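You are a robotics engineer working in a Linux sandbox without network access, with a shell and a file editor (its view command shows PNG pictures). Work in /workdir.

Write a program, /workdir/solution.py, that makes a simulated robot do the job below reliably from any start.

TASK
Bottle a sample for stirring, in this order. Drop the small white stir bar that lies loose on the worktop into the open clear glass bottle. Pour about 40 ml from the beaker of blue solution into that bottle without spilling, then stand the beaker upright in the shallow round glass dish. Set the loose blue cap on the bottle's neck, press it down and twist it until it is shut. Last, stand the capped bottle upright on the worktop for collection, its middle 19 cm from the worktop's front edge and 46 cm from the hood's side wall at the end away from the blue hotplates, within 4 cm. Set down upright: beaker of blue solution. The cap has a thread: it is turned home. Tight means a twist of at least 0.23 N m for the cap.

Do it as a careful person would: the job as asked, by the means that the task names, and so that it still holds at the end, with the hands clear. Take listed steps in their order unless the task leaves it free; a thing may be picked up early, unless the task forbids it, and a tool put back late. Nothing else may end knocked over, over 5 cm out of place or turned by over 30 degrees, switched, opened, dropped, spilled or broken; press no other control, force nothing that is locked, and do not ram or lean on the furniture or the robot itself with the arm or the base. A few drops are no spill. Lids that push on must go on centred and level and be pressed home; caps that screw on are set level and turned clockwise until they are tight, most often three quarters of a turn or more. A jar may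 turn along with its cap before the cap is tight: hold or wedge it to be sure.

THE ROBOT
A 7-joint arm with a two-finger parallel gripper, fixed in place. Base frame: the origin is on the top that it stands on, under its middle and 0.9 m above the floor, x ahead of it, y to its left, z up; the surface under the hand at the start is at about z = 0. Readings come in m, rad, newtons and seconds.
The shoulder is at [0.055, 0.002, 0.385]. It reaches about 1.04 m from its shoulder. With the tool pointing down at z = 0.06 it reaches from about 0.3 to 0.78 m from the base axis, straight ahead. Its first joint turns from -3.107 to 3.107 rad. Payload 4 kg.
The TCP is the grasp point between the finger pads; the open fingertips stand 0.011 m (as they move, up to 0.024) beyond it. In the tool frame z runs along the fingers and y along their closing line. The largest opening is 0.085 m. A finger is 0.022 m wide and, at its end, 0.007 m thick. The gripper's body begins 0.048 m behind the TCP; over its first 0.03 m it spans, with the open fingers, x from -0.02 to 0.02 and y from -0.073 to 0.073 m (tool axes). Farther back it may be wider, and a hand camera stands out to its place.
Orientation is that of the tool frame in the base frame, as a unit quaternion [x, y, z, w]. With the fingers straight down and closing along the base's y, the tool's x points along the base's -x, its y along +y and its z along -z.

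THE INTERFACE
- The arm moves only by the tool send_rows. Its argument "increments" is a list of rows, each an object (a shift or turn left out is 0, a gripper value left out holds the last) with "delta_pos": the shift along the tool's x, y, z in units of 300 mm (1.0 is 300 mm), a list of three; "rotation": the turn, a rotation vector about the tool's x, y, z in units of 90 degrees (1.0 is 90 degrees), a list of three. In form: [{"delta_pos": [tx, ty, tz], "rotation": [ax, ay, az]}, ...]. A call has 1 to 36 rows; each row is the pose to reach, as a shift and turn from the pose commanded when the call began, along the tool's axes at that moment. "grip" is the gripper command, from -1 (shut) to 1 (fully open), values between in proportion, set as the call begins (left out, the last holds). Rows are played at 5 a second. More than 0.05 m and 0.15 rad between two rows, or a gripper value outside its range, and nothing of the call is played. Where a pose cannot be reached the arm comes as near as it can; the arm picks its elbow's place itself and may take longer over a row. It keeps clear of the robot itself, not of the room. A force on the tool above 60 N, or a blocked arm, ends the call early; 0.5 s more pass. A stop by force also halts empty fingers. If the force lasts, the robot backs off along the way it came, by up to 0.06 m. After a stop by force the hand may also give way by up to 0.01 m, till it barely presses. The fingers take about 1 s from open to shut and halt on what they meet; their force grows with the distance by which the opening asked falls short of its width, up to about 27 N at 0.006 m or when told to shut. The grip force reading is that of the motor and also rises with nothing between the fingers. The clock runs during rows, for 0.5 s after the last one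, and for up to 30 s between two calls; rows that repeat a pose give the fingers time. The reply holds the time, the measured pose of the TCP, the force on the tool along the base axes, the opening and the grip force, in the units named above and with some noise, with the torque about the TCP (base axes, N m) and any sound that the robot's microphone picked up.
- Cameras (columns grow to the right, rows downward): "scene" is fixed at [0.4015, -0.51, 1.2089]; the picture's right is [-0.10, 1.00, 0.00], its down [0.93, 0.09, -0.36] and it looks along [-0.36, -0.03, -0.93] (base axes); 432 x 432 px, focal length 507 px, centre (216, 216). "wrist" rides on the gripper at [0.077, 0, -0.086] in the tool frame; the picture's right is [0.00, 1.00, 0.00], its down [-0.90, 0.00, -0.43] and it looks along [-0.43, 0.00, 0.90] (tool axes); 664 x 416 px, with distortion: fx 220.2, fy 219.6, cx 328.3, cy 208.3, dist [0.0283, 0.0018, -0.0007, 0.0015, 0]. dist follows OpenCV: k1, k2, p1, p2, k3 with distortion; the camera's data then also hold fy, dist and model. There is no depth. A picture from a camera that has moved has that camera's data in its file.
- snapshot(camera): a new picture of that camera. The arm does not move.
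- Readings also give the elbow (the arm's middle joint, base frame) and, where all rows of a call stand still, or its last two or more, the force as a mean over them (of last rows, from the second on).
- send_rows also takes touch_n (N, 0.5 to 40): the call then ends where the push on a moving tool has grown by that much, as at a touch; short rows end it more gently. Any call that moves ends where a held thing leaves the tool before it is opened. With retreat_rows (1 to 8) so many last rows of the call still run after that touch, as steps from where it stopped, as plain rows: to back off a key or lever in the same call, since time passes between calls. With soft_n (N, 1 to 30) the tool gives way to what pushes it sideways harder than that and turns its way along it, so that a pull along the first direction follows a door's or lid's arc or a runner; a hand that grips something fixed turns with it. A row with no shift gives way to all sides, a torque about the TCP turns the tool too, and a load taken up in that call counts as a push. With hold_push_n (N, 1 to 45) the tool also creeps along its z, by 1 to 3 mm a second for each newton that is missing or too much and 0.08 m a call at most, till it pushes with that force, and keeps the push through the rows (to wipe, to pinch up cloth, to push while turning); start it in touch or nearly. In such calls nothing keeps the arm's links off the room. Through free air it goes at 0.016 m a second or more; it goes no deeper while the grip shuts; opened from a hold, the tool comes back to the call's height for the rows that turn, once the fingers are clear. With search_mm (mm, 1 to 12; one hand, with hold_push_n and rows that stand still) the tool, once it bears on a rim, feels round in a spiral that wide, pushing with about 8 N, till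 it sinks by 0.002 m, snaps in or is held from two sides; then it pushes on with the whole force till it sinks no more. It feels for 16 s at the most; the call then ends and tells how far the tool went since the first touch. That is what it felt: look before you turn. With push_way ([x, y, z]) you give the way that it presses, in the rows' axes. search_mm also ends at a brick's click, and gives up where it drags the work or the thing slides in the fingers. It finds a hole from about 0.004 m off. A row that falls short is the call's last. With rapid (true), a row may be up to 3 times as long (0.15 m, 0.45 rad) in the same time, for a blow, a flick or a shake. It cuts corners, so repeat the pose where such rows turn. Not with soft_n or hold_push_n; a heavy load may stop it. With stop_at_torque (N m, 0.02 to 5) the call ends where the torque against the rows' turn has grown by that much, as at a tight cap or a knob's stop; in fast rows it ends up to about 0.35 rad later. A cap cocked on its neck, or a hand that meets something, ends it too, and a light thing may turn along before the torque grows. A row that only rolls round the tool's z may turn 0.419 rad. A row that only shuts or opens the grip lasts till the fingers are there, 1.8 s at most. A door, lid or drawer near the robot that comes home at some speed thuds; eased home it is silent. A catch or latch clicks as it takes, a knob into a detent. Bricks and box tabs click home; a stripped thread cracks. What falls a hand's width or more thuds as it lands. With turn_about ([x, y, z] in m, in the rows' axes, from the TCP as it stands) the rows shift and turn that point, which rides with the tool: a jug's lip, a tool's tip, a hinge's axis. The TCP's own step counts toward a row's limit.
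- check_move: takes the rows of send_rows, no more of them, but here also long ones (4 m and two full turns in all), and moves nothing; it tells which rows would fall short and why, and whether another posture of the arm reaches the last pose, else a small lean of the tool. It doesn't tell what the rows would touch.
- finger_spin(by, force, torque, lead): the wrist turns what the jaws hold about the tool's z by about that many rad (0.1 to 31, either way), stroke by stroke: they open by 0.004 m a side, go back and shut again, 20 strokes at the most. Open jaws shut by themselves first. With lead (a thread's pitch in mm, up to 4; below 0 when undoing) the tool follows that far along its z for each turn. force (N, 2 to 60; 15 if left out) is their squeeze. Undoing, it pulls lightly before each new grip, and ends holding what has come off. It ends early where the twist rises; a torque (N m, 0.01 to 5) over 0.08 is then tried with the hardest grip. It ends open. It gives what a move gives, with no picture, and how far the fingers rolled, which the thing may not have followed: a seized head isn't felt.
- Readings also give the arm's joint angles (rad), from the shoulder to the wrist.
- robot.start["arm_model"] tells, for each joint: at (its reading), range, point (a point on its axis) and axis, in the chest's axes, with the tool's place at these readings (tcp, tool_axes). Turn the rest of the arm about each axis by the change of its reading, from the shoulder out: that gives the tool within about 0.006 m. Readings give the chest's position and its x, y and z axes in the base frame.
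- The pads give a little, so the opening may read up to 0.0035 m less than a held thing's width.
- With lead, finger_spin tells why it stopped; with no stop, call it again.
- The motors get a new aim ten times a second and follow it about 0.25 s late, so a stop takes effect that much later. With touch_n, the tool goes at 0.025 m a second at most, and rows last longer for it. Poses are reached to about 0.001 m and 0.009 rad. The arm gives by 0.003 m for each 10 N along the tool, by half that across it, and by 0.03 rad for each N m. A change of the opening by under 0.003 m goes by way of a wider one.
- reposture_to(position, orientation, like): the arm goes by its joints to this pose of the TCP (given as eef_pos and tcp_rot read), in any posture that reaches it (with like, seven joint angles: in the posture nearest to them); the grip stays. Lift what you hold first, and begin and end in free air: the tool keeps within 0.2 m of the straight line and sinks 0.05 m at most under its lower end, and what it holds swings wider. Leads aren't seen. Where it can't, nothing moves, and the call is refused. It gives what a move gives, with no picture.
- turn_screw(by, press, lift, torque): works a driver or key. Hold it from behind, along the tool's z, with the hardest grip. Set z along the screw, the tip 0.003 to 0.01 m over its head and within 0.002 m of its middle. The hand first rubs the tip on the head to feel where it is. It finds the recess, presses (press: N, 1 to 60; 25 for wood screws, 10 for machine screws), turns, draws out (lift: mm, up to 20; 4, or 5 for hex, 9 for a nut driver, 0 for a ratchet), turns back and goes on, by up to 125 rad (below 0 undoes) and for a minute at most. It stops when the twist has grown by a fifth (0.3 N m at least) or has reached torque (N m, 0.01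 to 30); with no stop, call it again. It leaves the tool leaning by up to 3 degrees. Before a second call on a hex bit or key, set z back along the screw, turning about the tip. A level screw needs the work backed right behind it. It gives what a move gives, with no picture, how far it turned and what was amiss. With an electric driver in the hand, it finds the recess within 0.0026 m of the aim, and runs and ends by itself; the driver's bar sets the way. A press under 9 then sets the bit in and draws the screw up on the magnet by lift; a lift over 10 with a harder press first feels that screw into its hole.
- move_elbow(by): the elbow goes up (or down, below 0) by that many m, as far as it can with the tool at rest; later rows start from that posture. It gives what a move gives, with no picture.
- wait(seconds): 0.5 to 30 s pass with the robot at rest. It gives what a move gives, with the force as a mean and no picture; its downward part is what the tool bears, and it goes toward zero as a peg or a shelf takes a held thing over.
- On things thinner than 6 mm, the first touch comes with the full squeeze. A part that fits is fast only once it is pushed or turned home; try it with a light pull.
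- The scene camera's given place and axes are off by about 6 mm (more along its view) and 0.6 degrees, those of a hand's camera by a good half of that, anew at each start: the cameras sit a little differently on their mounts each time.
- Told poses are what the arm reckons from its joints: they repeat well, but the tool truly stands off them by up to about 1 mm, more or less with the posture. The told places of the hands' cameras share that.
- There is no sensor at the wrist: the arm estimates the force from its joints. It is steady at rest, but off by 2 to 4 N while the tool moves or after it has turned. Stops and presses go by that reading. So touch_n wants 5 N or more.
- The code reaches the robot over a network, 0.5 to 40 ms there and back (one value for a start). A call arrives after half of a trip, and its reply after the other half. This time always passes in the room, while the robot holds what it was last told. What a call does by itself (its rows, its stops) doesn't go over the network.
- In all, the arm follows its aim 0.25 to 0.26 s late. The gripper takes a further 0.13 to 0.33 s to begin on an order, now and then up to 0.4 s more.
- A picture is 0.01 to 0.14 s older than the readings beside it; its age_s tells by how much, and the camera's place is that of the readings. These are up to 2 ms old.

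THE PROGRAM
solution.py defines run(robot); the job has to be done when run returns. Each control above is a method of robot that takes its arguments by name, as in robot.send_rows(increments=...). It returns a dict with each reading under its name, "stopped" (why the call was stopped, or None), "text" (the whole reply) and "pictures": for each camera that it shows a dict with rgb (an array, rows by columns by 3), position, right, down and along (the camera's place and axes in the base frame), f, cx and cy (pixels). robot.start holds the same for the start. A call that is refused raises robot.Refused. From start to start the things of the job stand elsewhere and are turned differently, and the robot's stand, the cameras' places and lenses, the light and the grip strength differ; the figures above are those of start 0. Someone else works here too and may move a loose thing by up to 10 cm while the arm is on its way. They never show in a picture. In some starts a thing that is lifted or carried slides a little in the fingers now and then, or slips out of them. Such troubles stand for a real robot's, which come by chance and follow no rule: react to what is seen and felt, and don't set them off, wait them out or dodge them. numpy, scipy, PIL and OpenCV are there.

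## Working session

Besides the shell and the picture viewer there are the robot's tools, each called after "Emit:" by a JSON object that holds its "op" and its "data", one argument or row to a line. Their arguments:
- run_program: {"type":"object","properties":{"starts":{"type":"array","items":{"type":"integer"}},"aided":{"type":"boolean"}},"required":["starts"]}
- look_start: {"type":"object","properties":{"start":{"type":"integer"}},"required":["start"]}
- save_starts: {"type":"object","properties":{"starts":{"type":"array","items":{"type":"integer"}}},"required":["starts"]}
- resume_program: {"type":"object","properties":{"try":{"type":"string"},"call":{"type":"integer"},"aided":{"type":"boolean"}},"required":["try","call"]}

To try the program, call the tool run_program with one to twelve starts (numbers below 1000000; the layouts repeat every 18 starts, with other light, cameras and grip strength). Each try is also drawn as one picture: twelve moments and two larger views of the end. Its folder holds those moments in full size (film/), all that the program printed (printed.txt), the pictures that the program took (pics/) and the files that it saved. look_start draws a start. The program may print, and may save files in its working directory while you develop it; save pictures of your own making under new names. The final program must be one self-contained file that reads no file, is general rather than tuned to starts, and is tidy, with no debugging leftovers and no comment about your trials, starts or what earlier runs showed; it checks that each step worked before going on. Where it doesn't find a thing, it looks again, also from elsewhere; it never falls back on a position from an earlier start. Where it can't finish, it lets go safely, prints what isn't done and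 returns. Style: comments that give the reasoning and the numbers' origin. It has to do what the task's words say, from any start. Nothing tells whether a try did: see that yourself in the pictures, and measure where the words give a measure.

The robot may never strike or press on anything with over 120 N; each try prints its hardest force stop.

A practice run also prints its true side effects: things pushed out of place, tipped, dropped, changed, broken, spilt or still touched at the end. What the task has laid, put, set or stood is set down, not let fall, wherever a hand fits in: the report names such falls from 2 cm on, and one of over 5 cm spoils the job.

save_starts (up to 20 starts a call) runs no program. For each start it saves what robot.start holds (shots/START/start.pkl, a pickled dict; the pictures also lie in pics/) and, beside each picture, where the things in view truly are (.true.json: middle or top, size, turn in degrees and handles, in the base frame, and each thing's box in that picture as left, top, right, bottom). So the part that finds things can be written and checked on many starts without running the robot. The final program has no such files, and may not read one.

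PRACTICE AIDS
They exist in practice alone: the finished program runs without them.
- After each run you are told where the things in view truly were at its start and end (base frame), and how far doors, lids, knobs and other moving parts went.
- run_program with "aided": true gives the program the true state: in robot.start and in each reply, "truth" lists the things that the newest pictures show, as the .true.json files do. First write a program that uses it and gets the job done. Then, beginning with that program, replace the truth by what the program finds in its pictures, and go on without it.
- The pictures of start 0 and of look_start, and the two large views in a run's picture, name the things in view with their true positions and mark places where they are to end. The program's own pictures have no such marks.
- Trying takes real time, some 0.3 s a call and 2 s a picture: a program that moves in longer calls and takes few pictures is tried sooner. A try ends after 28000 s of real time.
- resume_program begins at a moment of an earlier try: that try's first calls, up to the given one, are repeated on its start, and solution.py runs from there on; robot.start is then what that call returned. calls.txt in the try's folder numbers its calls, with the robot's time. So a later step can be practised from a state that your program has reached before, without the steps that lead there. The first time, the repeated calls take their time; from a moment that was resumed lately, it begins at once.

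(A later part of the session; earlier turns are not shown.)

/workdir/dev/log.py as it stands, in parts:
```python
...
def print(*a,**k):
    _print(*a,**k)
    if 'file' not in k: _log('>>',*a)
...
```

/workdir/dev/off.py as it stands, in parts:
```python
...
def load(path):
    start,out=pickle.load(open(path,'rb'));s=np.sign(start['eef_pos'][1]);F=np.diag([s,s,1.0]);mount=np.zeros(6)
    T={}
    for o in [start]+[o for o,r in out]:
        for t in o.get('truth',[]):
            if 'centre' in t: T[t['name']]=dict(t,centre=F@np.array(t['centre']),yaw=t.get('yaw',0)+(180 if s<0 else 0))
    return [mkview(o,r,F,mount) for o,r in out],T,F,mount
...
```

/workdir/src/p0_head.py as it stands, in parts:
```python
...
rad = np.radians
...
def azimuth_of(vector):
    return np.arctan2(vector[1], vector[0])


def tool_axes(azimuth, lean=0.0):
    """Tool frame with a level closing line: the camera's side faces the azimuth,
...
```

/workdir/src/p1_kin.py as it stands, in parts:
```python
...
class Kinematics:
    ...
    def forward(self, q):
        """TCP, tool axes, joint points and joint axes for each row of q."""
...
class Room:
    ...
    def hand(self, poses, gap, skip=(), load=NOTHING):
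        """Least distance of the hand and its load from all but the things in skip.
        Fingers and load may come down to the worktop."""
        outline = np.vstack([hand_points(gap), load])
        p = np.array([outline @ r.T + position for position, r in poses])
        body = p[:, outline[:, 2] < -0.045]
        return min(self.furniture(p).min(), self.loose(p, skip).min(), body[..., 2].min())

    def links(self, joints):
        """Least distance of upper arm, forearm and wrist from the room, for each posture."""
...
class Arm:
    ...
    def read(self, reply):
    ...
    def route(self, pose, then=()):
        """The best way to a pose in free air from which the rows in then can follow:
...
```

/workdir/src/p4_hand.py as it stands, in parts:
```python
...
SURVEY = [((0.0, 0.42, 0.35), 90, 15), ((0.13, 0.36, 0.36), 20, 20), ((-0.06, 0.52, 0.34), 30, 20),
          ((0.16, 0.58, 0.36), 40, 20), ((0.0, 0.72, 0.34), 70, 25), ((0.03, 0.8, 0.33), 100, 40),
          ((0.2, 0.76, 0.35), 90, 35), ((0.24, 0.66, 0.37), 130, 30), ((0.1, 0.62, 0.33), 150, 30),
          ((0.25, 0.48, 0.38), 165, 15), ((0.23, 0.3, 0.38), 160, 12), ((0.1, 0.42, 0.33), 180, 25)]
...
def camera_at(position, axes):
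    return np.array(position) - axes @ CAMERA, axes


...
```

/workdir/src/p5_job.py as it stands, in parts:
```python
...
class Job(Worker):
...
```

```bash
cd /workdir && for f in ed log shift off vm tp10 fake dbg mpics; do echo "#### $f"; cat dev/$f.py; done; ls runs | tail -30; nproc
```

```text
#### ed
def sub(path, a, b):
    s=open(path).read(); assert s.count(a)==1,(path,a[:80],s.count(a)); open(path,'w').write(s.replace(a,b))
def between(path, a, b, new):
    s=open(path).read(); assert s.count(a)==1,(path,a,s.count(a)); i=s.index(a); j=s.index(b,i+1) if b else len(s); open(path,'w').write(s[:i]+new+s[j:])
p0,p1,p2,p3,p4,p5=['/workdir/src/'+n for n in ('p0_head.py','p1_kin.py','p2_view.py','p3_find.py','p4_hand.py','p5_job.py')]
#### log


# ---- development logging
import pickle as _pk, time as _tm, traceback as _tb
_NAMES={'bottle':'sample bottle','beaker':'beaker of blue solution','dish':'glass dish','cap':'cap','bar':'long stir bar','capped':'cap'}
_SKIP=('clock','eef_pos','tcp_rot','contact_force','torque','finger_gap','finger_force','elbow','chest position','chest axes',"joints allow a turn about the tool's z of",'joint angles','mean force','truth')
_L=open('log.txt','w'); _S={'n':0,'truth':{},'t0':_tm.time()}
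def _log(*a): print(*a,file=_L,flush=True)
_print=print
def print(*a,**k):
    _print(*a,**k)
    if 'file' not in k: _log('>>',*a)
_read=Arm.read
def _r(self,reply):
    _read(self,reply); _S['clock']=reply['clock']
    ex=[l[:200] for l in reply['text'].split('\n') if l.split(':')[0] not in _SKIP and l.strip()]
    R=self.pose[1]
    _log('  %.1f'%reply['clock'],np.round(self.pose[0],4).tolist(),'az%.0f l%.0f'%(np.degrees(azimuth_of(R[:,0])),np.degrees(np.arcsin(R[2,0]))),'gap',reply['finger_gap'],'ff',reply['finger_force'],'F',np.round(self.force,1).tolist(),'Tz',reply['torque'][2],*[e for e in ex if 'head leant' not in e and 'hardest press' not in e],'q',reply['joint angles'])
    return reply
Arm.read=_r
def _look(self):
    o=self.robot.snapshot(camera='wrist'); _S['n']+=1
    _S['truth']={t['name']:t for t in o.get('truth',[])}
    args=(o['pictures']['wrist'],self.frame,self.mount,self.arm.pose,self.arm.gap,load_of(self.hold))
    _pk.dump((args,dict(self.places),tuple(self.hold) if self.hold else None,_S['truth']),open('v%03d.pkl'%_S['n'],'wb'))
    e=[]
    for k,p in self.places.items():
        t=_S['truth'].get(_NAMES[k])
        if t: e.append('%s%s'%(k,np.round(1000*(p-self.frame@t['centre'])[:2]).astype(int).tolist()))
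    if self.hold and _NAMES[self.hold.name] in _S['truth']:
        t=_S['truth'][_NAMES[self.hold.name]]; b,R=compose(self.arm.pose,self.hold.pose); c=b+R[:,2]*{'bar':0.005,'cap':0.013,'beaker':0.038,'capped':0.129}[self.hold.name]
        e.append('HELD %s yaw %s/%.0f tilt %s/%.0f'%(np.round(1000*(c-self.frame@t['centre']),1).tolist(),t['yaw'],np.degrees(azimuth_of(self.frame@R[:,0])),t['tilt'],np.degrees(np.arccos(min(1,R[2,2])))))
    c,b=_S['truth'].get('cap'),_S['truth'].get('sample bottle')
    if c and b and c['centre'][2]>0.1: e.append('REL %d z %s'%((b['yaw']-c['yaw'])%360,c['centre'][2]))
    _log('LOOK',_S['n'],*e)
    return View(*args)
Worker.look=_look
def _wrap(cls,name,show=lambda r:''):
    f=getattr(cls,name)
    def g(self,*a,**k):
        t=_tm.process_time(); _log('CALL',name,[x for x in a if isinstance(x,(str,float,int))])
        r=f(self,*a,**k); _log('END',name,show(r),'%.1fs'%(_tm.process_time()-t)); return r
    setattr(cls,name,g)
for _n in ('seek','approach','bring','release','empty_hand'): _wrap(Worker,_n)
for _n in ('undisturbed','feel_down'): _wrap(Worker,_n,lambda r:r)
_wrap(Worker,'sight',lambda r:r and (np.round(r.centre,4).tolist(),round(r.score,2)))
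_wrap(Worker,'plan',lambda r:r and 'cost %.4f'%r[0].cost)
_wrap(Job,'gauge',lambda r:round(r,1))
_wrap(Job,'stroke',lambda r:'sunk %.2f twist %.2f'%(1000*r[1],r[2]))
for _n in ('follow_mouth','contents_rest'): _wrap(Job,_n,lambda r:r)
_ft=Job.find_things
def _f(self,*a):
    try: _ft(self,*a)
    finally: _log('FOUND',{k:np.round(v[:2],4).tolist() for k,v in self.places.items()},{k:round(np.degrees(v)) for k,v in self.angles.items()},'mount',np.round(self.mount*1000,1).tolist(),'goal',self.goal)
Job.find_things=_f
_run=run
def run(robot):
    try: _run(robot)
    except Exception: _log(_tb.format_exc()); raise
    _print('clock',_S['clock'],'looks',_S['n'],'real %.0f cpu %.0f'%(_tm.time()-_S['t0'],_tm.process_time()))
#### shift

# ---- development: pretend that things were moved, by falsifying where they are believed to be
_done=set()
def _falsify(job,name,tag):
    if tag in _done or name not in job.places: return
    _done.add(tag)
    rng=np.random.default_rng(int(abs(job.robot.start['joint angles'][0])*1e3)+int(job.robot.start['pictures']['wrist']['rgb'].sum())%1000+len(_done))
    if rng.random()<0.35: return
    for _ in range(200):
        p=job.places[name]+heading(rng.uniform(0,6.3))*rng.uniform(0.03,0.1)
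        if job.room.front+0.07<p[0]<job.room.front+0.31 and job.room.loose(at(p,0.01)[None],(name,))[0]>BODIES[name][0][0]+0.012:
            _log('>> FALSIFY',tag,np.round(1000*(p-job.places[name]))); job.places[name]=p; return
_ap,_br=Worker.approach,Worker.bring
def _a(self,name,*s):
    _falsify(self,name,'take '+name); return _ap(self,name,*s)
def _b(self,name,*s):
    if self.hold.name!='cap' or True: _falsify(self,name,'bring %s to %s'%(self.hold.name,name))
    return _br(self,name,*s)
Worker.approach,Worker.bring=_a,_b
#### off
import sys,pickle,glob,time,json,os,types
import numpy as np, cv2
np.set_printoptions(precision=4,suppress=True,linewidth=160)
src=''.join(open(f).read() for f in sorted(glob.glob('/workdir/src/p*.py')))
exec(compile(src,'solution_all','exec'))
def mkview(o,rep,F,mount):
    tool=(F@np.array(rep['eef_pos']),F@Rotation.from_quat(rep['tcp_rot']).as_matrix())
    return View(o['pictures']['wrist'],F,mount,tool,rep['finger_gap'])
def load(path):
    start,out=pickle.load(open(path,'rb'));s=np.sign(start['eef_pos'][1]);F=np.diag([s,s,1.0]);mount=np.zeros(6)
    T={}
    for o in [start]+[o for o,r in out]:
        for t in o.get('truth',[]):
            if 'centre' in t: T[t['name']]=dict(t,centre=F@np.array(t['centre']),yaw=t.get('yaw',0)+(180 if s<0 else 0))
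    return [mkview(o,r,F,mount) for o,r in out],T,F,mount
def bgr(x): return np.clip(x[...,::-1]-8,0,255).astype(np.uint8)
def lv(run,n):
    args,places,hold,truth=pickle.load(open(f'/workdir/runs/{run}/v{n:03d}.pkl','rb')); return View(*args),places,(Hold(*hold) if hold else None),truth
#### vm
# usage: vm.py cols scale crop|- run:n,n,n ...
exec(open('/workdir/dev/off.py').read())
cols,sc,crop=int(sys.argv[1]),float(sys.argv[2]),sys.argv[3]; ims=[]
for a in sys.argv[4:]:
    run,ns=a.split(':')
    for n in map(int,ns.split(',')):
        im=bgr(lv(run,n)[0].rgb)
        if crop!='-': x0,y0,x1,y1=map(int,crop.split(',')); im=im[y0:y1,x0:x1]
        im=cv2.resize(im,None,fx=sc,fy=sc,interpolation=cv2.INTER_CUBIC if sc>1 else cv2.INTER_AREA); cv2.putText(im,f'{run[:14]} {n}',(3,14),0,0.45,(0,0,255),1); ims.append(im)
while len(ims)%cols: ims.append(ims[0]*0)
cv2.imwrite('/workdir/view/a.png',np.vstack([np.hstack(ims[i:i+cols]) for i in range(0,len(ims),cols)]))
#### tp10
exec(open('/workdir/dev/off.py').read())
start=pickle.load(open('/workdir/shots/10/start.pkl','rb'))
class R: pass
robot=R(); robot.start=start
j=Job(robot)
views=[lv('027_start10',n)[0] for n in range(1,13)]
v,places,hold,truth=lv('027_start10',20)
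allp=lv('027_start10',19)[1]
j.places.update(allp); j.measure_room(views); del j.places['beaker']
j.hold=hold; j.arm.pose=j.arm.aim=v.tool; j.arm.gap=0.0556
j.arm.q=np.array([0.483, 1.265, -1.309, 1.709, 1.157, 0.501, 0.182])
print(j.arm.kin.limits.T)
arm=j.arm
def detail(q):
  for move in j.pours(hold):
    way=polyline([arm.aim,raised(arm.aim,max(arm.aim[0][2],move.poses[0][0][2])),move.poses[0]],0.04,0.2); own=polyline(move.poses,0.04,0.2)
    clear=0.006+j.room.hand(own,0.085,move.skip+('beaker',),load_of(hold)); c2=0.006+j.room.hand(way,0.055,('beaker',),load_of(hold))
    m1,e=arm.rate(q[None],way); m2,e2=arm.rate(e,own)
    s=''
    if min(clear,c2,m1[0],m2[0])>0:
        best=-1
        for mv in j.dish_moves(hold):
            rows=polyline([own[-1],raised(own[-1],max(own[-1][0][2],mv.poses[0][0][2])),mv.poses[0]],0.04,0.2); o=polyline(mv.poses,0.04,0.2)
            best=max(best,min(arm.rate(e2,rows+o)[0][0],0.006+j.room.hand(o,0.085,('dish','beaker'),load_of(hold))))
        s='dish %.4f'%best
    print('%4.0f'%np.degrees(move.azimuth),'%.4f %.4f | %.4f %.4f'%(clear,c2,m1[0],m2[0]),np.round(e2[0],2),s)
detail(arm.q)
print(j.plan(j.pours,j.dish_moves))
for q in arm.kin.postures(arm.aim):
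    arm.q=q; p=j.plan(j.pours,j.dish_moves); print(np.round(q,2), p and np.degrees(p[0].azimuth))
#### fake
"""Kinematic stand-in for the robot, to check plans offline."""
import numpy as np, pickle
from scipy.spatial.transform import Rotation
class Fake:
    class Refused(Exception): pass
    def __init__(s, S, n):
        s.S=S; s.start=pickle.load(open(f'/workdir/shots/{n}/start.pkl','rb')); s.k=S.Kinematics(s.start,np.eye(3)); s.q=np.array(s.start['joint angles']); s.gap=0.085; s.t=0
    def rep(s):
        p,r,_,_=s.k.forward(s.q[None])
        return {'stopped':None,'text':'','clock':s.t,'eef_pos':p[0].tolist(),'tcp_rot':Rotation.from_matrix(r[0]).as_quat().tolist(),'joint angles':s.q.tolist(),'finger_gap':s.gap,'finger_force':0,'contact_force':[0,0,0],'torque':[0,0,0]}
    def send_rows(s, increments, **kw):
        p,r,_,_=s.k.forward(s.q[None]); p,r=p[0],r[0]
        for i in increments:
            s.q=s.k.step(s.q[None],(p+r@np.array(i['delta_pos'])*0.3, r@Rotation.from_rotvec(np.array(i['rotation'])*np.pi/2).as_matrix()),3)[0][0]; s.t+=0.2
        return s.rep()
    def reposture_to(s, position, orientation, like): s.q=np.array(like); s.t+=4; return s.rep()
    def snapshot(s, camera): return {}
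#### dbg

import os, sys, pickle, time
def find(o, name):
    for t in o.get('truth', []):
        if t['name'] == name: return t
SKIP=('clock','eef_pos','tcp_rot','contact_force','torque','finger_gap','finger_force','elbow','chest position','chest axes',"joints allow a turn about the tool's z of",'joint angles')
def st(a, tag):
    o=a.reply
    print(tag, o['clock'], np.round(a.pose[0],4), 'F', o['contact_force'], 'T', o['torque'], 'gap', o['finger_gap'], o['finger_force'], 'q', np.round(a.q,2), [l for l in o['text'].split('\n') if l.split(':')[0] not in SKIP])
def setup(robot):
    s = np.sign(robot.start['eef_pos'][1]); F = np.diag([s, s, 1.0])
    room = Room(F); return Arm(robot, F, room), room, F
def best_posture(a, pose, rows):
    q = a.kin.postures(pose); m, _ = a.rate(q, [pose]+rows)
    w = np.array([a.joint_way(a.q, x) for x in q])
    sc = np.minimum(np.minimum(m, w+0.01), 0.035) - 0.002*np.abs(q-a.q).sum(1)
    i = np.argmax(sc); print('posture', np.round(q[i],2), m[i], w[i], m.max()); assert m[i]>0.01 and w[i]>0; return q[i]
def resume(robot, n):
    st0=pickle.load(open('/workdir/shots/%d/start.pkl'%n,'rb')); now=robot.start
    robot.start=dict(st0, **{k:v for k,v in now.items() if k not in('arm_model','chest axes','chest position')})
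    s=np.sign(st0['eef_pos'][1]); F=np.diag([s,s,1.0]); room=Room(F); return Arm(robot,F,room), room, F
def snap(a, tag):
    o = a.robot.snapshot(camera='wrist'); a.last=o; pickle.dump((tag, o, a.reply), open('s_%s.pkl'%tag,'wb')); return o
def tr(a, *names):
    print('    ', [(t['name'][:6], t['centre'], t.get('yaw'), t.get('tilt')) for t in a.last.get('truth',[]) if t['name'] in names])
#### mpics
# usage: mpics.py run cols scale x0,y0,x1,y1 [skip]
import sys,glob,cv2,numpy as np
fs=sorted(glob.glob(f'/workdir/runs/{sys.argv[1]}/pics/*_wrist.png'),key=lambda f:int(f.split('/')[-1].split('_')[0])); cols,sc=int(sys.argv[2]),float(sys.argv[3]); x0,y0,x1,y1=map(int,sys.argv[4].split(','))
if len(sys.argv)>5: fs=fs[-int(sys.argv[5]):]
ims=[cv2.resize(cv2.imread(f)[y0:y1,x0:x1],None,fx=sc,fy=sc,interpolation=cv2.INTER_CUBIC) for f in fs]
while len(ims)%cols: ims.append(ims[0]*0)
cv2.imwrite('/workdir/view/a.png',np.vstack([np.hstack(ims[i:i+cols]) for i in range(0,len(ims),cols)])); print(len(fs))
020_start7
021_start7
022_start3
022_start4
022_start5
022_start8
022_start9
023_start5
024_start5
025_start5
026_start5
027_start1
027_start10
027_start11
027_start12
027_start14
027_start15
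027_start16
027_start23
028_start10
029_start14
030_start10
031_start10
032_start18
032_start19
032_start21
032_start24
032_start25
032_start28
032_start32
2
```

```bash
cd /workdir && python3 dev/vm.py 2 1.2 - 032_start32:15,16 032_start19:41,42
```

```text
(no output)
```

View /workdir/view/a.png

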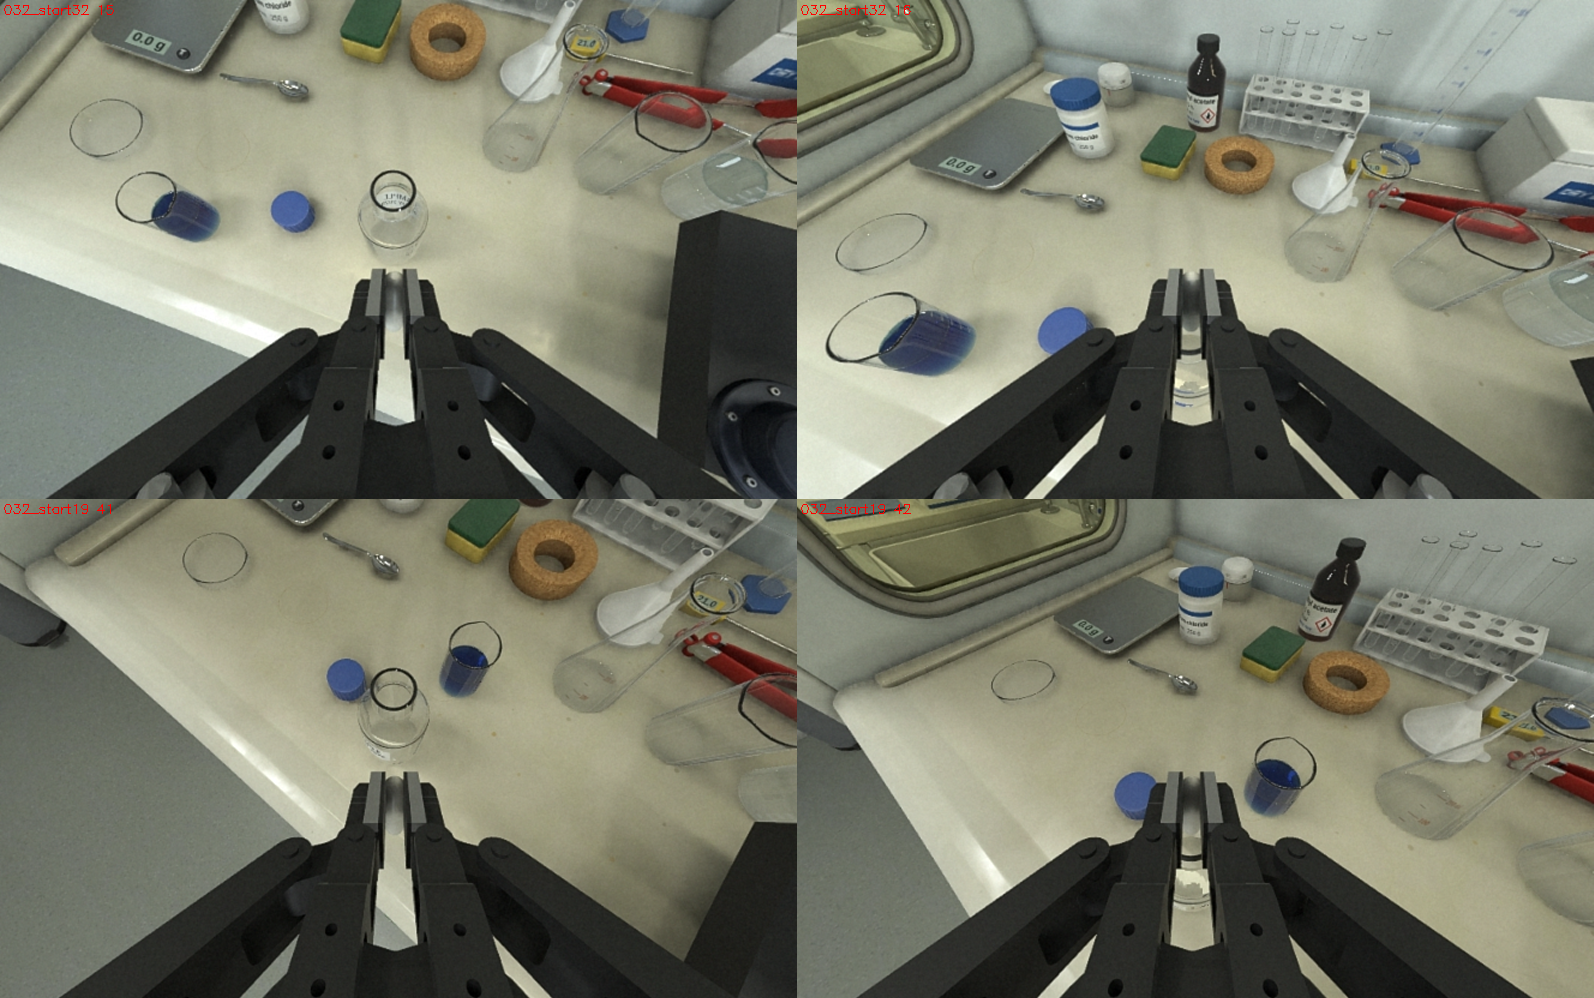

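```bash
cd /workdir && cat runs/032_start28/log.txt | cut -c1-330 | head -20; cat runs/032_start28/printed.txt | head -20; ls runs/032_start28 runs/032_start28/film; ls shots
```

```text
  0.0 [0.2267, 0.1339, 0.5787] az158 l-16 gap 0.0852 ff 0.1 F [0.0, 0.0, 0.0] Tz 0.0 q [0.642, -0.579, -0.026, 1.785, 0.003, 1.426, 2.15]
FOUND {} {} mount [0.0, 0.0, 0.0, 0.0, 0.0, 0.0] goal None
>> Trouble: not found: beaker, dish, bottle, cap, bar.
CALL empty_hand []
  4.8 [0.2267, 0.1339, 0.5787] az158 l-16 gap 0.0852 ff 0.1 F [-0.1, 0.0, -0.7] Tz 0.05 the forearm leant on something, up to 7 N q [0.642, -0.581, -0.026, 1.785, 0.003, 1.426, 2.15]
  5.5 [0.2267, 0.1339, 0.5787] az158 l-16 gap 0.0852 ff 0.1 F [-0.1, 0.0, -0.8] Tz 0.02 the forearm leant on something, up to 5 N q [0.642, -0.581, -0.026, 1.785, 0.003, 1.426, 2.15]
END empty_hand  0.0s
FOUND {} {} mount [0.0, 0.0, 0.0, 0.0, 0.0, 0.0] goal None
>> Trouble: not found: beaker, dish, bottle, cap, bar.
CALL empty_hand []
  10.0 [0.2267, 0.1339, 0.5787] az158 l-16 gap 0.0852 ff 0.0 F [-0.1, 0.1, -0.7] Tz 0.01 the forearm leant on something, up to 5 N q [0.642, -0.581, -0.026, 1.785, 0.003, 1.426, 2.15]
  10.7 [0.2267, 0.1339, 0.5787] az158 l-16 gap 0.0852 ff 0.2 F [-0.1, 0.0, -0.7] Tz 0.04 the forearm leant on something, up to 5 N q [0.642, -0.581, -0.026, 1.785, 0.003, 1.426, 2.15]
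END empty_hand  0.0s
FOUND {} {} mount [0.0, 0.0, 0.0, 0.0, 0.0, 0.0] goal None
>> Trouble: not found: beaker, dish, bottle, cap, bar.
CALL empty_hand []
  15.3 [0.2267, 0.1339, 0.5787] az158 l-16 gap 0.0852 ff 0.0 F [-0.2, 0.0, -0.7] Tz 0.03 the forearm leant on something, up to 5 N q [0.642, -0.581, -0.026, 1.785, 0.003, 1.426, 2.15]
  16.0 [0.2267, 0.1339, 0.5787] az158 l-16 gap 0.0852 ff 0.1 F [-0.1, 0.1, -0.7] Tz 0.03 the forearm leant on something, up to 5 N q [0.642, -0.581, -0.026, 1.785, 0.003, 1.426, 2.15]
END empty_hand  0.0s
FOUND {} {} mount [0.0, 0.0, 0.0, 0.0, 0.0, 0.0] goal None
Trouble: not found: beaker, dish, bottle, cap, bar.
Trouble: not found: beaker, dish, bottle, cap, bar.
Trouble: not found: beaker, dish, bottle, cap, bar.
Trouble: not found: beaker, dish, bottle, cap, bar.
Trouble: not found: beaker, dish, bottle, cap, bar.
Trouble: not found: beaker, dish, bottle, cap, bar.
Trouble: not found: beaker, dish, bottle, cap, bar.
Trouble: not found: beaker, dish, bottle, cap, bar.
Trouble: not found: beaker, dish, bottle, cap, bar.
Trouble: not found: beaker, dish, bottle, cap, bar.
Trouble: not found: beaker, dish, bottle, cap, bar.
Trouble: not found: beaker, dish, bottle, cap, bar.
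Not done: drop the stir bar into the bottle; pour 40 ml into the bottle; stand the beaker in the dish; set the cap on the bottle; tighten the cap; stand the bottle at its place; see that bottle and bar are at rest.
clock 65.0 looks 0 real 186 cpu 47
runs/032_start28:
calls.txt
film
film.png
log.txt
pics
printed.txt
solution.py

runs/032_start28/film:
00_0s.png
01_6s.png
02_11s.png
03_21s.png
04_27s.png
05_32s.png
06_38s.png
07_43s.png
08_48s.png
09_59s.png
10_64s.png
11_65s.png
0
1
10
11
12
13
14
15
16
17
3
4
5
6
7
8
9
```

Emit:
{"op": "save_starts", "data": {
  "starts": [18,19,20,21,23,24,25,26,27,28,29,30,31,32,33,34,35,36,37,38]
}}

```text
shots/18: start.pkl, pics/000_scene.true.json, pics/000_wrist.true.json
shots/19: start.pkl, pics/000_scene.true.json, pics/000_wrist.true.json
shots/20: start.pkl, pics/000_scene.true.json, pics/000_wrist.true.json
shots/21: start.pkl, pics/000_scene.true.json, pics/000_wrist.true.json
shots/23: start.pkl, pics/000_scene.true.json, pics/000_wrist.true.json
shots/24: start.pkl, pics/000_scene.true.json, pics/000_wrist.true.json
shots/25: start.pkl, pics/000_scene.true.json, pics/000_wrist.true.json
start 26: the simulator could not run this start; take another
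shots/27: start.pkl, pics/000_scene.true.json, pics/000_wrist.true.json
shots/28: start.pkl, pics/000_scene.true.json, pics/000_wrist.true.json
shots/29: start.pkl, pics/000_scene.true.json, pics/000_wrist.true.json
shots/30: start.pkl, pics/000_scene.true.json, pics/000_wrist.true.json
start 31: the simulator could not run this start; take another
shots/32: start.pkl, pics/000_scene.true.json, pics/000_wrist.true.json
shots/33: start.pkl, pics/000_scene.true.json, pics/000_wrist.true.json
start 34: the simulator could not run this start; take another
shots/35: start.pkl, pics/000_scene.true.json, pics/000_wrist.true.json
shots/36: start.pkl, pics/000_scene.true.json, pics/000_wrist.true.json
shots/37: start.pkl, pics/000_scene.true.json, pics/000_wrist.true.json
shots/38: start.pkl, pics/000_scene.true.json, pics/000_wrist.true.json
```

Emit:
{"op": "save_starts", "data": {
  "starts": [39,40,41,42,43,44,45,46,47,48,49,50,51,52,53,54,55,56,57,58]
}}

```text
start 39: the simulator could not run this start; take another
start 40: the simulator could not run this start; take another
shots/41: start.pkl, pics/000_scene.true.json, pics/000_wrist.true.json
shots/42: start.pkl, pics/000_scene.true.json, pics/000_wrist.true.json
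shots/43: start.pkl, pics/000_scene.true.json, pics/000_wrist.true.json
shots/44: start.pkl, pics/000_scene.true.json, pics/000_wrist.true.json
shots/45: start.pkl, pics/000_scene.true.json, pics/000_wrist.true.json
shots/46: start.pkl, pics/000_scene.true.json, pics/000_wrist.true.json
shots/47: start.pkl, pics/000_scene.true.json, pics/000_wrist.true.json
shots/48: start.pkl, pics/000_scene.true.json, pics/000_wrist.true.json
shots/49: start.pkl, pics/000_scene.true.json, pics/000_wrist.true.json
shots/50: start.pkl, pics/000_scene.true.json, pics/000_wrist.true.json
shots/51: start.pkl, pics/000_scene.true.json, pics/000_wrist.true.json
shots/52: start.pkl, pics/000_scene.true.json, pics/000_wrist.true.json
start 53: the simulator could not run this start; take another
shots/54: start.pkl, pics/000_scene.true.json, pics/000_wrist.true.json
shots/55: start.pkl, pics/000_scene.true.json, pics/000_wrist.true.json
shots/56: start.pkl, pics/000_scene.true.json, pics/000_wrist.true.json
shots/57: start.pkl, pics/000_scene.true.json, pics/000_wrist.true.json
shots/58: start.pkl, pics/000_scene.true.json, pics/000_wrist.true.json
```

```bash
cd /workdir && cat > dev/tstart.py <<'E'
exec(open('/workdir/dev/off.py').read())
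class R: pass
for n in sorted(map(int,os.listdir('/workdir/shots'))):
    if not os.path.exists(f'/workdir/shots/{n}/start.pkl'): continue
    r=R(); r.start=pickle.load(open(f'/workdir/shots/{n}/start.pkl','rb'))
    j=Job(r); a=j.arm
    p,rr,joints,_=a.kin.forward(a.q[None])
    pose=camera_at(SURVEY[0][0],tool_axes(rad(SURVEY[0][1]),rad(SURVEY[0][2])))
    m,stops=a.route(pose)
    print(n,n%18,int(j.frame[0,0]),np.round(a.pose[0],3),'az%.0f l%.0f'%(np.degrees(azimuth_of(a.pose[1][:,0])),np.degrees(np.arcsin(a.pose[1][2,0]))),np.round(a.q,2),'elbow',np.round(joints[0,3],3),'links %.3f hand %.3f route %.3f %d'%(j.room.links(joints)[0],j.room.hand([a.pose],a.gap),m,len(stops)))
E
python3 dev/tstart.py
```

```text
0 0 -1 [0.12  0.356 0.456] az0 l0 [-1.99  0.21  0.07  1.47 -0.01  1.47 -1.08] elbow [-0.02   0.077  0.797] links 0.004 hand 0.060 route 0.021 1
1 1 1 [0.322 0.329 0.456] az180 l0 [ 0.94  0.26  0.06  1.4  -0.01  1.49  2.26] elbow [0.127 0.083 0.792] links 0.115 hand 0.060 route 0.030 1
3 3 1 [-0.004  0.376  0.419] az180 l0 [ 1.7   0.18 -0.05  1.62  0.01  1.34  1.4 ] elbow [0.056 0.075 0.799] links 0.021 hand 0.060 route 0.021 1
4 4 1 [-0.076  0.368  0.422] az180 l0 [ 1.44  0.26 -0.63  1.56  0.15  1.37  1.06] elbow [0.08  0.103 0.792] links -0.004 hand 0.053 route 0.021 1
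5 5 -1 [-0.252  0.385  0.434] az0 l0 [-0.31  0.48  1.29  1.46 -0.46  1.54 -1.56] elbow [-0.248  0.07   0.755] links 0.001 hand 0.059 route 0.021 1
6 6 1 [0.17  0.336 0.461] az180 l0 [1.25 0.1  0.   1.58 0.   1.47 1.89] elbow [0.078 0.037 0.804] links 0.097 hand 0.060 route 0.030 1
7 7 1 [0.021 0.376 0.466] az-180 l-0 [ 1.33  0.18 -0.42  1.48  0.07  1.49  1.39] elbow [0.083 0.068 0.799] links 0.045 hand 0.060 route 0.030 1
8 8 1 [-0.052  0.373  0.422] az-180 l0 [ 1.56  0.22 -0.38  1.58  0.08  1.36  1.2 ] elbow [0.067 0.089 0.796] links 0.009 hand 0.053 route 0.021 1
9 9 1 [0.243 0.39  0.382] az180 l0 [ 1.07  0.32 -0.09  1.56  0.03  1.27  1.98] elbow [0.128 0.112 0.785] links 0.106 hand 0.060 route 0.030 1
10 10 1 [0.036 0.458 0.423] az180 l-0 [ 1.66  0.36  0.06  1.36 -0.02  1.42  1.54] elbow [0.052 0.147 0.779] links 0.023 hand 0.060 route 0.023 1
11 11 -1 [-0.298  0.35   0.423] az0 l0 [-0.14  0.5   1.35  1.51 -0.48  1.52 -1.66] elbow [-0.263  0.038  0.752] links 0.014 hand 0.060 route 0.021 1
12 12 -1 [0.118 0.357 0.456] az0 l0 [-1.99  0.21  0.06  1.46 -0.01  1.47 -1.09] elbow [-0.02   0.077  0.797] links 0.004 hand 0.060 route 0.021 1
13 13 1 [0.156 0.434 0.377] az180 l0 [ 1.31  0.35 -0.06  1.52  0.02  1.27  1.77] elbow [0.103 0.139 0.78 ] links 0.075 hand 0.060 route 0.030 1
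14 14 1 [-0.153  0.344  0.436] az180 l0 [ 1.3   0.53 -1.36  1.48  0.52  1.54  0.5 ] elbow [0.125 0.197 0.751] links -0.022 hand 0.038 route 0.019 1
15 15 -1 [-0.293  0.355  0.454] az0 l-0 [-0.17  0.47  1.33  1.42 -0.45  1.6  -1.69] elbow [-0.25   0.043  0.758] links 0.000 hand 0.060 route 0.021 1
16 16 1 [0.185 0.421 0.378] az180 l0 [ 1.2   0.34 -0.11  1.53  0.04  1.27  1.82] elbow [0.116 0.129 0.782] links 0.090 hand 0.060 route 0.030 1
17 17 1 [0.106 0.361 0.465] az-180 l0 [ 1.42  0.12 -0.03  1.54  0.    1.48  1.7 ] elbow [0.073 0.049 0.803] links 0.072 hand 0.060 route 0.030 1
18 0 -1 [-0.238  0.394  0.392] az-0 l-0 [-0.35  0.52  1.29  1.56 -0.51  1.44 -1.48] elbow [-0.26   0.083  0.746] links 0.015 hand 0.060 route 0.021 1
19 1 1 [0.043 0.46  0.434] az180 l0 [ 1.64  0.36  0.06  1.32 -0.02  1.46  1.55] elbow [0.054 0.149 0.779] links 0.025 hand 0.060 route 0.025 1
20 2 1 [0.302 0.344 0.476] az180 l0 [ 1.01  0.25  0.07  1.34 -0.02  1.55  2.21] elbow [0.121 0.087 0.792] links 0.108 hand 0.060 route 0.030 1
21 3 1 [0.246 0.383 0.408] az180 l0 [ 1.09  0.29 -0.04  1.51  0.01  1.34  2.01] elbow [0.12  0.104 0.788] links 0.101 hand 0.060 route 0.030 1
23 5 -1 [-0.236  0.424  0.347] az0 l0 [-0.55  0.54  1.01  1.56 -0.47  1.3  -1.52] elbow [-0.244  0.121  0.743] links 0.005 hand 0.060 route 0.021 1
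24 6 1 [0.306 0.348 0.374] az180 l0 [ 0.89  0.31 -0.08  1.59  0.03  1.24  2.16] elbow [0.145 0.096 0.785] links 0.127 hand 0.060 route 0.030 1
25 7 1 [-0.148  0.346  0.4  ] az-180 l0 [ 1.26  0.66 -1.49  1.57  0.66  1.52  0.37] elbow [0.147 0.238 0.721] links 0.013 hand 0.060 route 0.023 0
27 9 1 [0.24  0.392 0.45 ] az180 l0 [ 1.28  0.28  0.2   1.38 -0.06  1.48  2.06] elbow [0.099 0.113 0.788] links 0.078 hand 0.060 route 0.030 1
28 10 1 [0.227 0.134 0.579] az158 l-16 [ 0.64 -0.58 -0.03  1.78  0.    1.43  2.15] elbow [-0.121 -0.142  0.737] links -0.029 hand 0.060 route -0.030 0
29 11 -1 [-0.29   0.357  0.43 ] az0 l0 [-0.17  0.49  1.34  1.49 -0.48  1.53 -1.65] elbow [-0.259  0.044  0.754] links 0.010 hand 0.060 route 0.021 1
30 12 -1 [0.185 0.328 0.405] az0 l0 [-2.16  0.25  0.08  1.57 -0.02  1.32 -0.9 ] elbow [0.002 0.084 0.792] links 0.026 hand 0.060 route 0.026 1
32 14 1 [0.012 0.46  0.374] az180 l0 [ 1.61  0.39 -0.08  1.47  0.03  1.28  1.44] elbow [0.059 0.161 0.773] links 0.028 hand 0.060 route 0.028 1
33 15 -1 [0.158 0.342 0.472] az0 l0 [-2.06  0.22  0.11  1.4  -0.02  1.53 -0.97] elbow [-0.013  0.078  0.796] links 0.011 hand 0.060 route 0.021 1
35 17 1 [0.296 0.351 0.421] az180 l0 [ 0.97  0.28 -0.01  1.48  0.    1.38  2.16] elbow [0.129 0.091 0.79 ] links 0.114 hand 0.060 route 0.030 1
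36 0 -1 [0.249 0.281 0.385] az0 l0 [-2.31  0.28  0.13  1.59 -0.04  1.27 -0.7 ] elbow [0.024 0.084 0.789] links 0.048 hand 0.060 route 0.030 1
37 1 1 [-0.091  0.365  0.432] az-180 l-0 [ 1.29  0.32 -0.92  1.52  0.26  1.42  0.92] elbow [0.103 0.121 0.786] links -0.017 hand 0.043 route 0.021 1
38 2 1 [0.193 0.417 0.373] az180 l0 [ 1.22  0.34 -0.05  1.55  0.02  1.25  1.87] elbow [0.113 0.129 0.782] links 0.087 hand 0.060 route 0.030 1
41 5 -1 [-0.265  0.375  0.448] az0 l0 [-0.27  0.47  1.3   1.42 -0.45  1.58 -1.61] elbow [-0.246  0.061  0.757] links -0.003 hand 0.052 route 0.021 1
42 6 1 [-0.144  0.437  0.347] az180 l0 [ 1.67  0.52 -0.54  1.44  0.27  1.26  0.91] elbow [0.046 0.205 0.752] links 0.020 hand 0.060 route 0.021 1
43 7 1 [0.105 0.411 0.465] az180 l0 [ 1.45  0.24 -0.01  1.39  0.    1.51  1.68] elbow [0.078 0.098 0.794] links 0.064 hand 0.060 route 0.030 1
44 8 1 [-0.085  0.366  0.403] az180 l0 [ 1.47  0.27 -0.62  1.6   0.16  1.32  1.03] elbow [0.077 0.108 0.791] links 0.008 hand 0.060 route 0.021 1
45 9 1 [0.189 0.374 0.399] az-180 l-0 [ 1.22  0.22 -0.01  1.63  0.    1.29  1.91] elbow [0.097 0.086 0.795] links 0.086 hand 0.060 route 0.030 1
46 10 1 [0.34  0.31  0.403] az180 l0 [ 0.83  0.27 -0.01  1.55  0.    1.32  2.31] elbow [0.14  0.079 0.79 ] links 0.115 hand 0.060 route 0.030 1
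47 11 -1 [0.128 0.354 0.417] az0 l0 [-2.02  0.22  0.06  1.57 -0.01  1.35 -1.06] elbow [-0.015  0.082  0.795] links 0.009 hand 0.060 route 0.021 1
48 12 -1 [0.068 0.43  0.423] az0 l0 [-1.75  0.33  0.17  1.4  -0.05  1.41 -1.23] elbow [-0.03   0.135  0.782] links -0.006 hand 0.060 route 0.021 1
49 13 1 [-0.111  0.439  0.381] az180 l0 [ 1.68  0.44 -0.41  1.41  0.18  1.32  1.05] elbow [0.047 0.178 0.766] links 0.017 hand 0.060 route 0.021 1
50 14 1 [-0.072  0.45   0.369] az-180 l0 [ 1.69  0.43 -0.24  1.45  0.1   1.28  1.2 ] elbow [0.045 0.172 0.768] links 0.014 hand 0.060 route 0.021 1
51 15 -1 [0.111 0.407 0.461] az0 l0 [-1.72  0.31  0.36  1.32 -0.11  1.53 -1.07] elbow [-0.035  0.128  0.785] links -0.011 hand 0.060 route 0.021 1
52 16 1 [0.251 0.386 0.402] az180 l0 [ 1.06  0.3  -0.07  1.51  0.02  1.33  2.01] elbow [0.126 0.107 0.786] links 0.105 hand 0.060 route 0.030 1
54 0 -1 [0.084 0.452 0.387] az0 l0 [-1.79  0.41  0.14  1.4  -0.06  1.33 -1.21] elbow [-0.018  0.163  0.77 ] links 0.006 hand 0.060 route 0.021 1
55 1 1 [0.119 0.444 0.415] az180 l0 [ 1.39  0.34 -0.07  1.42  0.02  1.39  1.68] elbow [0.091 0.137 0.782] links 0.063 hand 0.060 route 0.030 1
56 2 1 [0.16  0.467 0.39 ] az180 l0 [ 1.4   0.42  0.06  1.38 -0.03  1.35  1.81] elbow [0.095 0.167 0.77 ] links 0.064 hand 0.060 route 0.030 1
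57 3 1 [0.11  0.36  0.477] az-180 l0 [ 1.41  0.12 -0.02  1.5   0.    1.52  1.71] elbow [0.073 0.047 0.803] links 0.073 hand 0.060 route 0.030 1
58 4 1 [-0.258  0.274  0.374] az180 l0 [ 2.21  0.31 -0.29  1.6   0.09  1.24  0.62] elbow [-0.012  0.106  0.786] links -0.050 hand 0.060 route -0.050 0
```

View /workdir/runs/032_start28/film/00_0s.png

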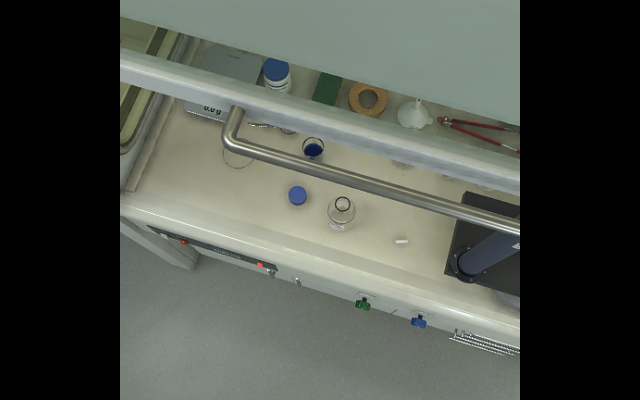

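```bash
cd /workdir && grep -h FOUND runs/0[23]*/log.txt | grep -o "goal.*" | sort | uniq | head -40; grep -n "CALL\|END\|>>\|LOOK" runs/032_start32/log.txt | sed -n 14,60p | cut -c1-200; tail -12 runs/032_start32/log.txt | cut -c1-260
```

```text
goal None
goal [0.021 0.602 0.   ]
goal [0.021 0.604 0.   ]
goal [0.021 0.608 0.   ]
goal [0.021 0.654 0.   ]
goal [0.022 0.602 0.   ]
goal [0.023 0.606 0.   ]
goal [0.023 0.654 0.   ]
32:CALL approach ['bar']
33:CALL plan []
34:END plan cost 0.0000 1.3s
39:CALL undisturbed ['bar']
40:LOOK 13 beaker[1, 0] dish[1, -1] bottle[1, 0] cap[0, 0] bar[0, 0]
41:END undisturbed True 0.5s
43:LOOK 14 beaker[1, 0] dish[1, -1] bottle[1, 0] cap[0, 0] bar[0, -1]
44:CALL sight ['bar']
45:END sight ([0.1302, 0.5591, 0.007], 1.0) 0.1s
46:END approach  2.4s
47:CALL feel_down [10]
49:END feel_down 2.1739541397926276e-06 0.0s
52:CALL bring ['bottle']
53:CALL plan []
54:END plan cost 0.0000 0.0s
56:CALL undisturbed ['bottle']
57:LOOK 15 beaker[1, 0] dish[1, -1] bottle[1, 0] cap[0, 0] HELD [0.5, 0.5, -1.5] yaw 20.0/20 tilt 47/40
58:END undisturbed True 0.3s
59:END bring  0.4s
61:CALL follow_mouth []
62:LOOK 16 beaker[1, 0] dish[1, -1] bottle[0, -1] cap[0, 0] HELD [1.6, 0.6, -1.4] yaw 20.0/20 tilt 63/60
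63:END follow_mouth False 0.0s
64:CALL bring ['bottle']
65:CALL plan []
66:END plan None 0.3s
67:CALL plan []
68:END plan None 0.3s
69:>> Trouble: there is no clear way to the bottle with the bar.
70:CALL empty_hand []
72:CALL plan []
73:END plan None 2.2s
74:>> Stopped: there is no free place for the bar.
75:>> Not done: drop the stir bar into the bottle; pour 40 ml into the bottle; stand the beaker in the dish; set the cap on the bottle; tighten the cap; stand the bottle at its place; see that bottle 
CALL bring ['bottle']
CALL plan []
END plan None 0.3s
CALL plan []
END plan None 0.3s
>> Trouble: there is no clear way to the bottle with the bar.
CALL empty_hand []
  92.9 [0.0119, 0.485, 0.2154] az20 l60 gap 0.0092 ff 41.6 F [-1.2, 2.0, -0.6] Tz -0.02 q [1.822, 1.056, -0.672, 1.67, -1.765, -1.716, 0.367]
CALL plan []
END plan None 2.2s
>> Stopped: there is no free place for the bar.
>> Not done: drop the stir bar into the bottle; pour 40 ml into the bottle; stand the beaker in the dish; set the cap on the bottle; tighten the cap; stand the bottle at its place; see that bottle and bar are at rest.
```

```bash
cd /workdir && python3 - <<'E'
import pickle,cv2,numpy as np
ims=[]
for n in (28,58,37,14):
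    s=pickle.load(open(f'shots/{n}/start.pkl','rb'))
    a=s['pictures']['scene']['rgb'][...,::-1]; b=cv2.resize(s['pictures']['wrist']['rgb'][...,::-1],(690,432))
    ims.append(np.hstack([a,b]))
    print(n,np.round(s['pictures']['scene']['position'],3),np.round(s['arm_model']['range'],2).tolist())
cv2.imwrite('view/a.png',np.vstack(ims[:2]))
E
```

```text
28 [-0.356  0.446  1.304] [[-3.05, 3.05], [-2.2, 2.2], [-3.05, 3.05], [0.03, 2.53], [-3.05, 3.05], [-2.04, 2.04], [-3.05, 3.05]]
58 [-0.411  0.375  1.254] [[-3.05, 3.05], [-2.2, 2.2], [-3.05, 3.05], [0.03, 2.53], [-3.05, 3.05], [-2.04, 2.04], [-3.05, 3.05]]
37 [-0.586  0.459  1.107] [[-3.05, 3.05], [-2.2, 2.2], [-3.05, 3.05], [0.03, 2.53], [-3.05, 3.05], [-2.04, 2.04], [-3.05, 3.05]]
14 [-0.391  0.381  1.222] [[-3.05, 3.05], [-2.2, 2.2], [-3.05, 3.05], [0.03, 2.53], [-3.05, 3.05], [-2.04, 2.04], [-3.05, 3.05]]
```

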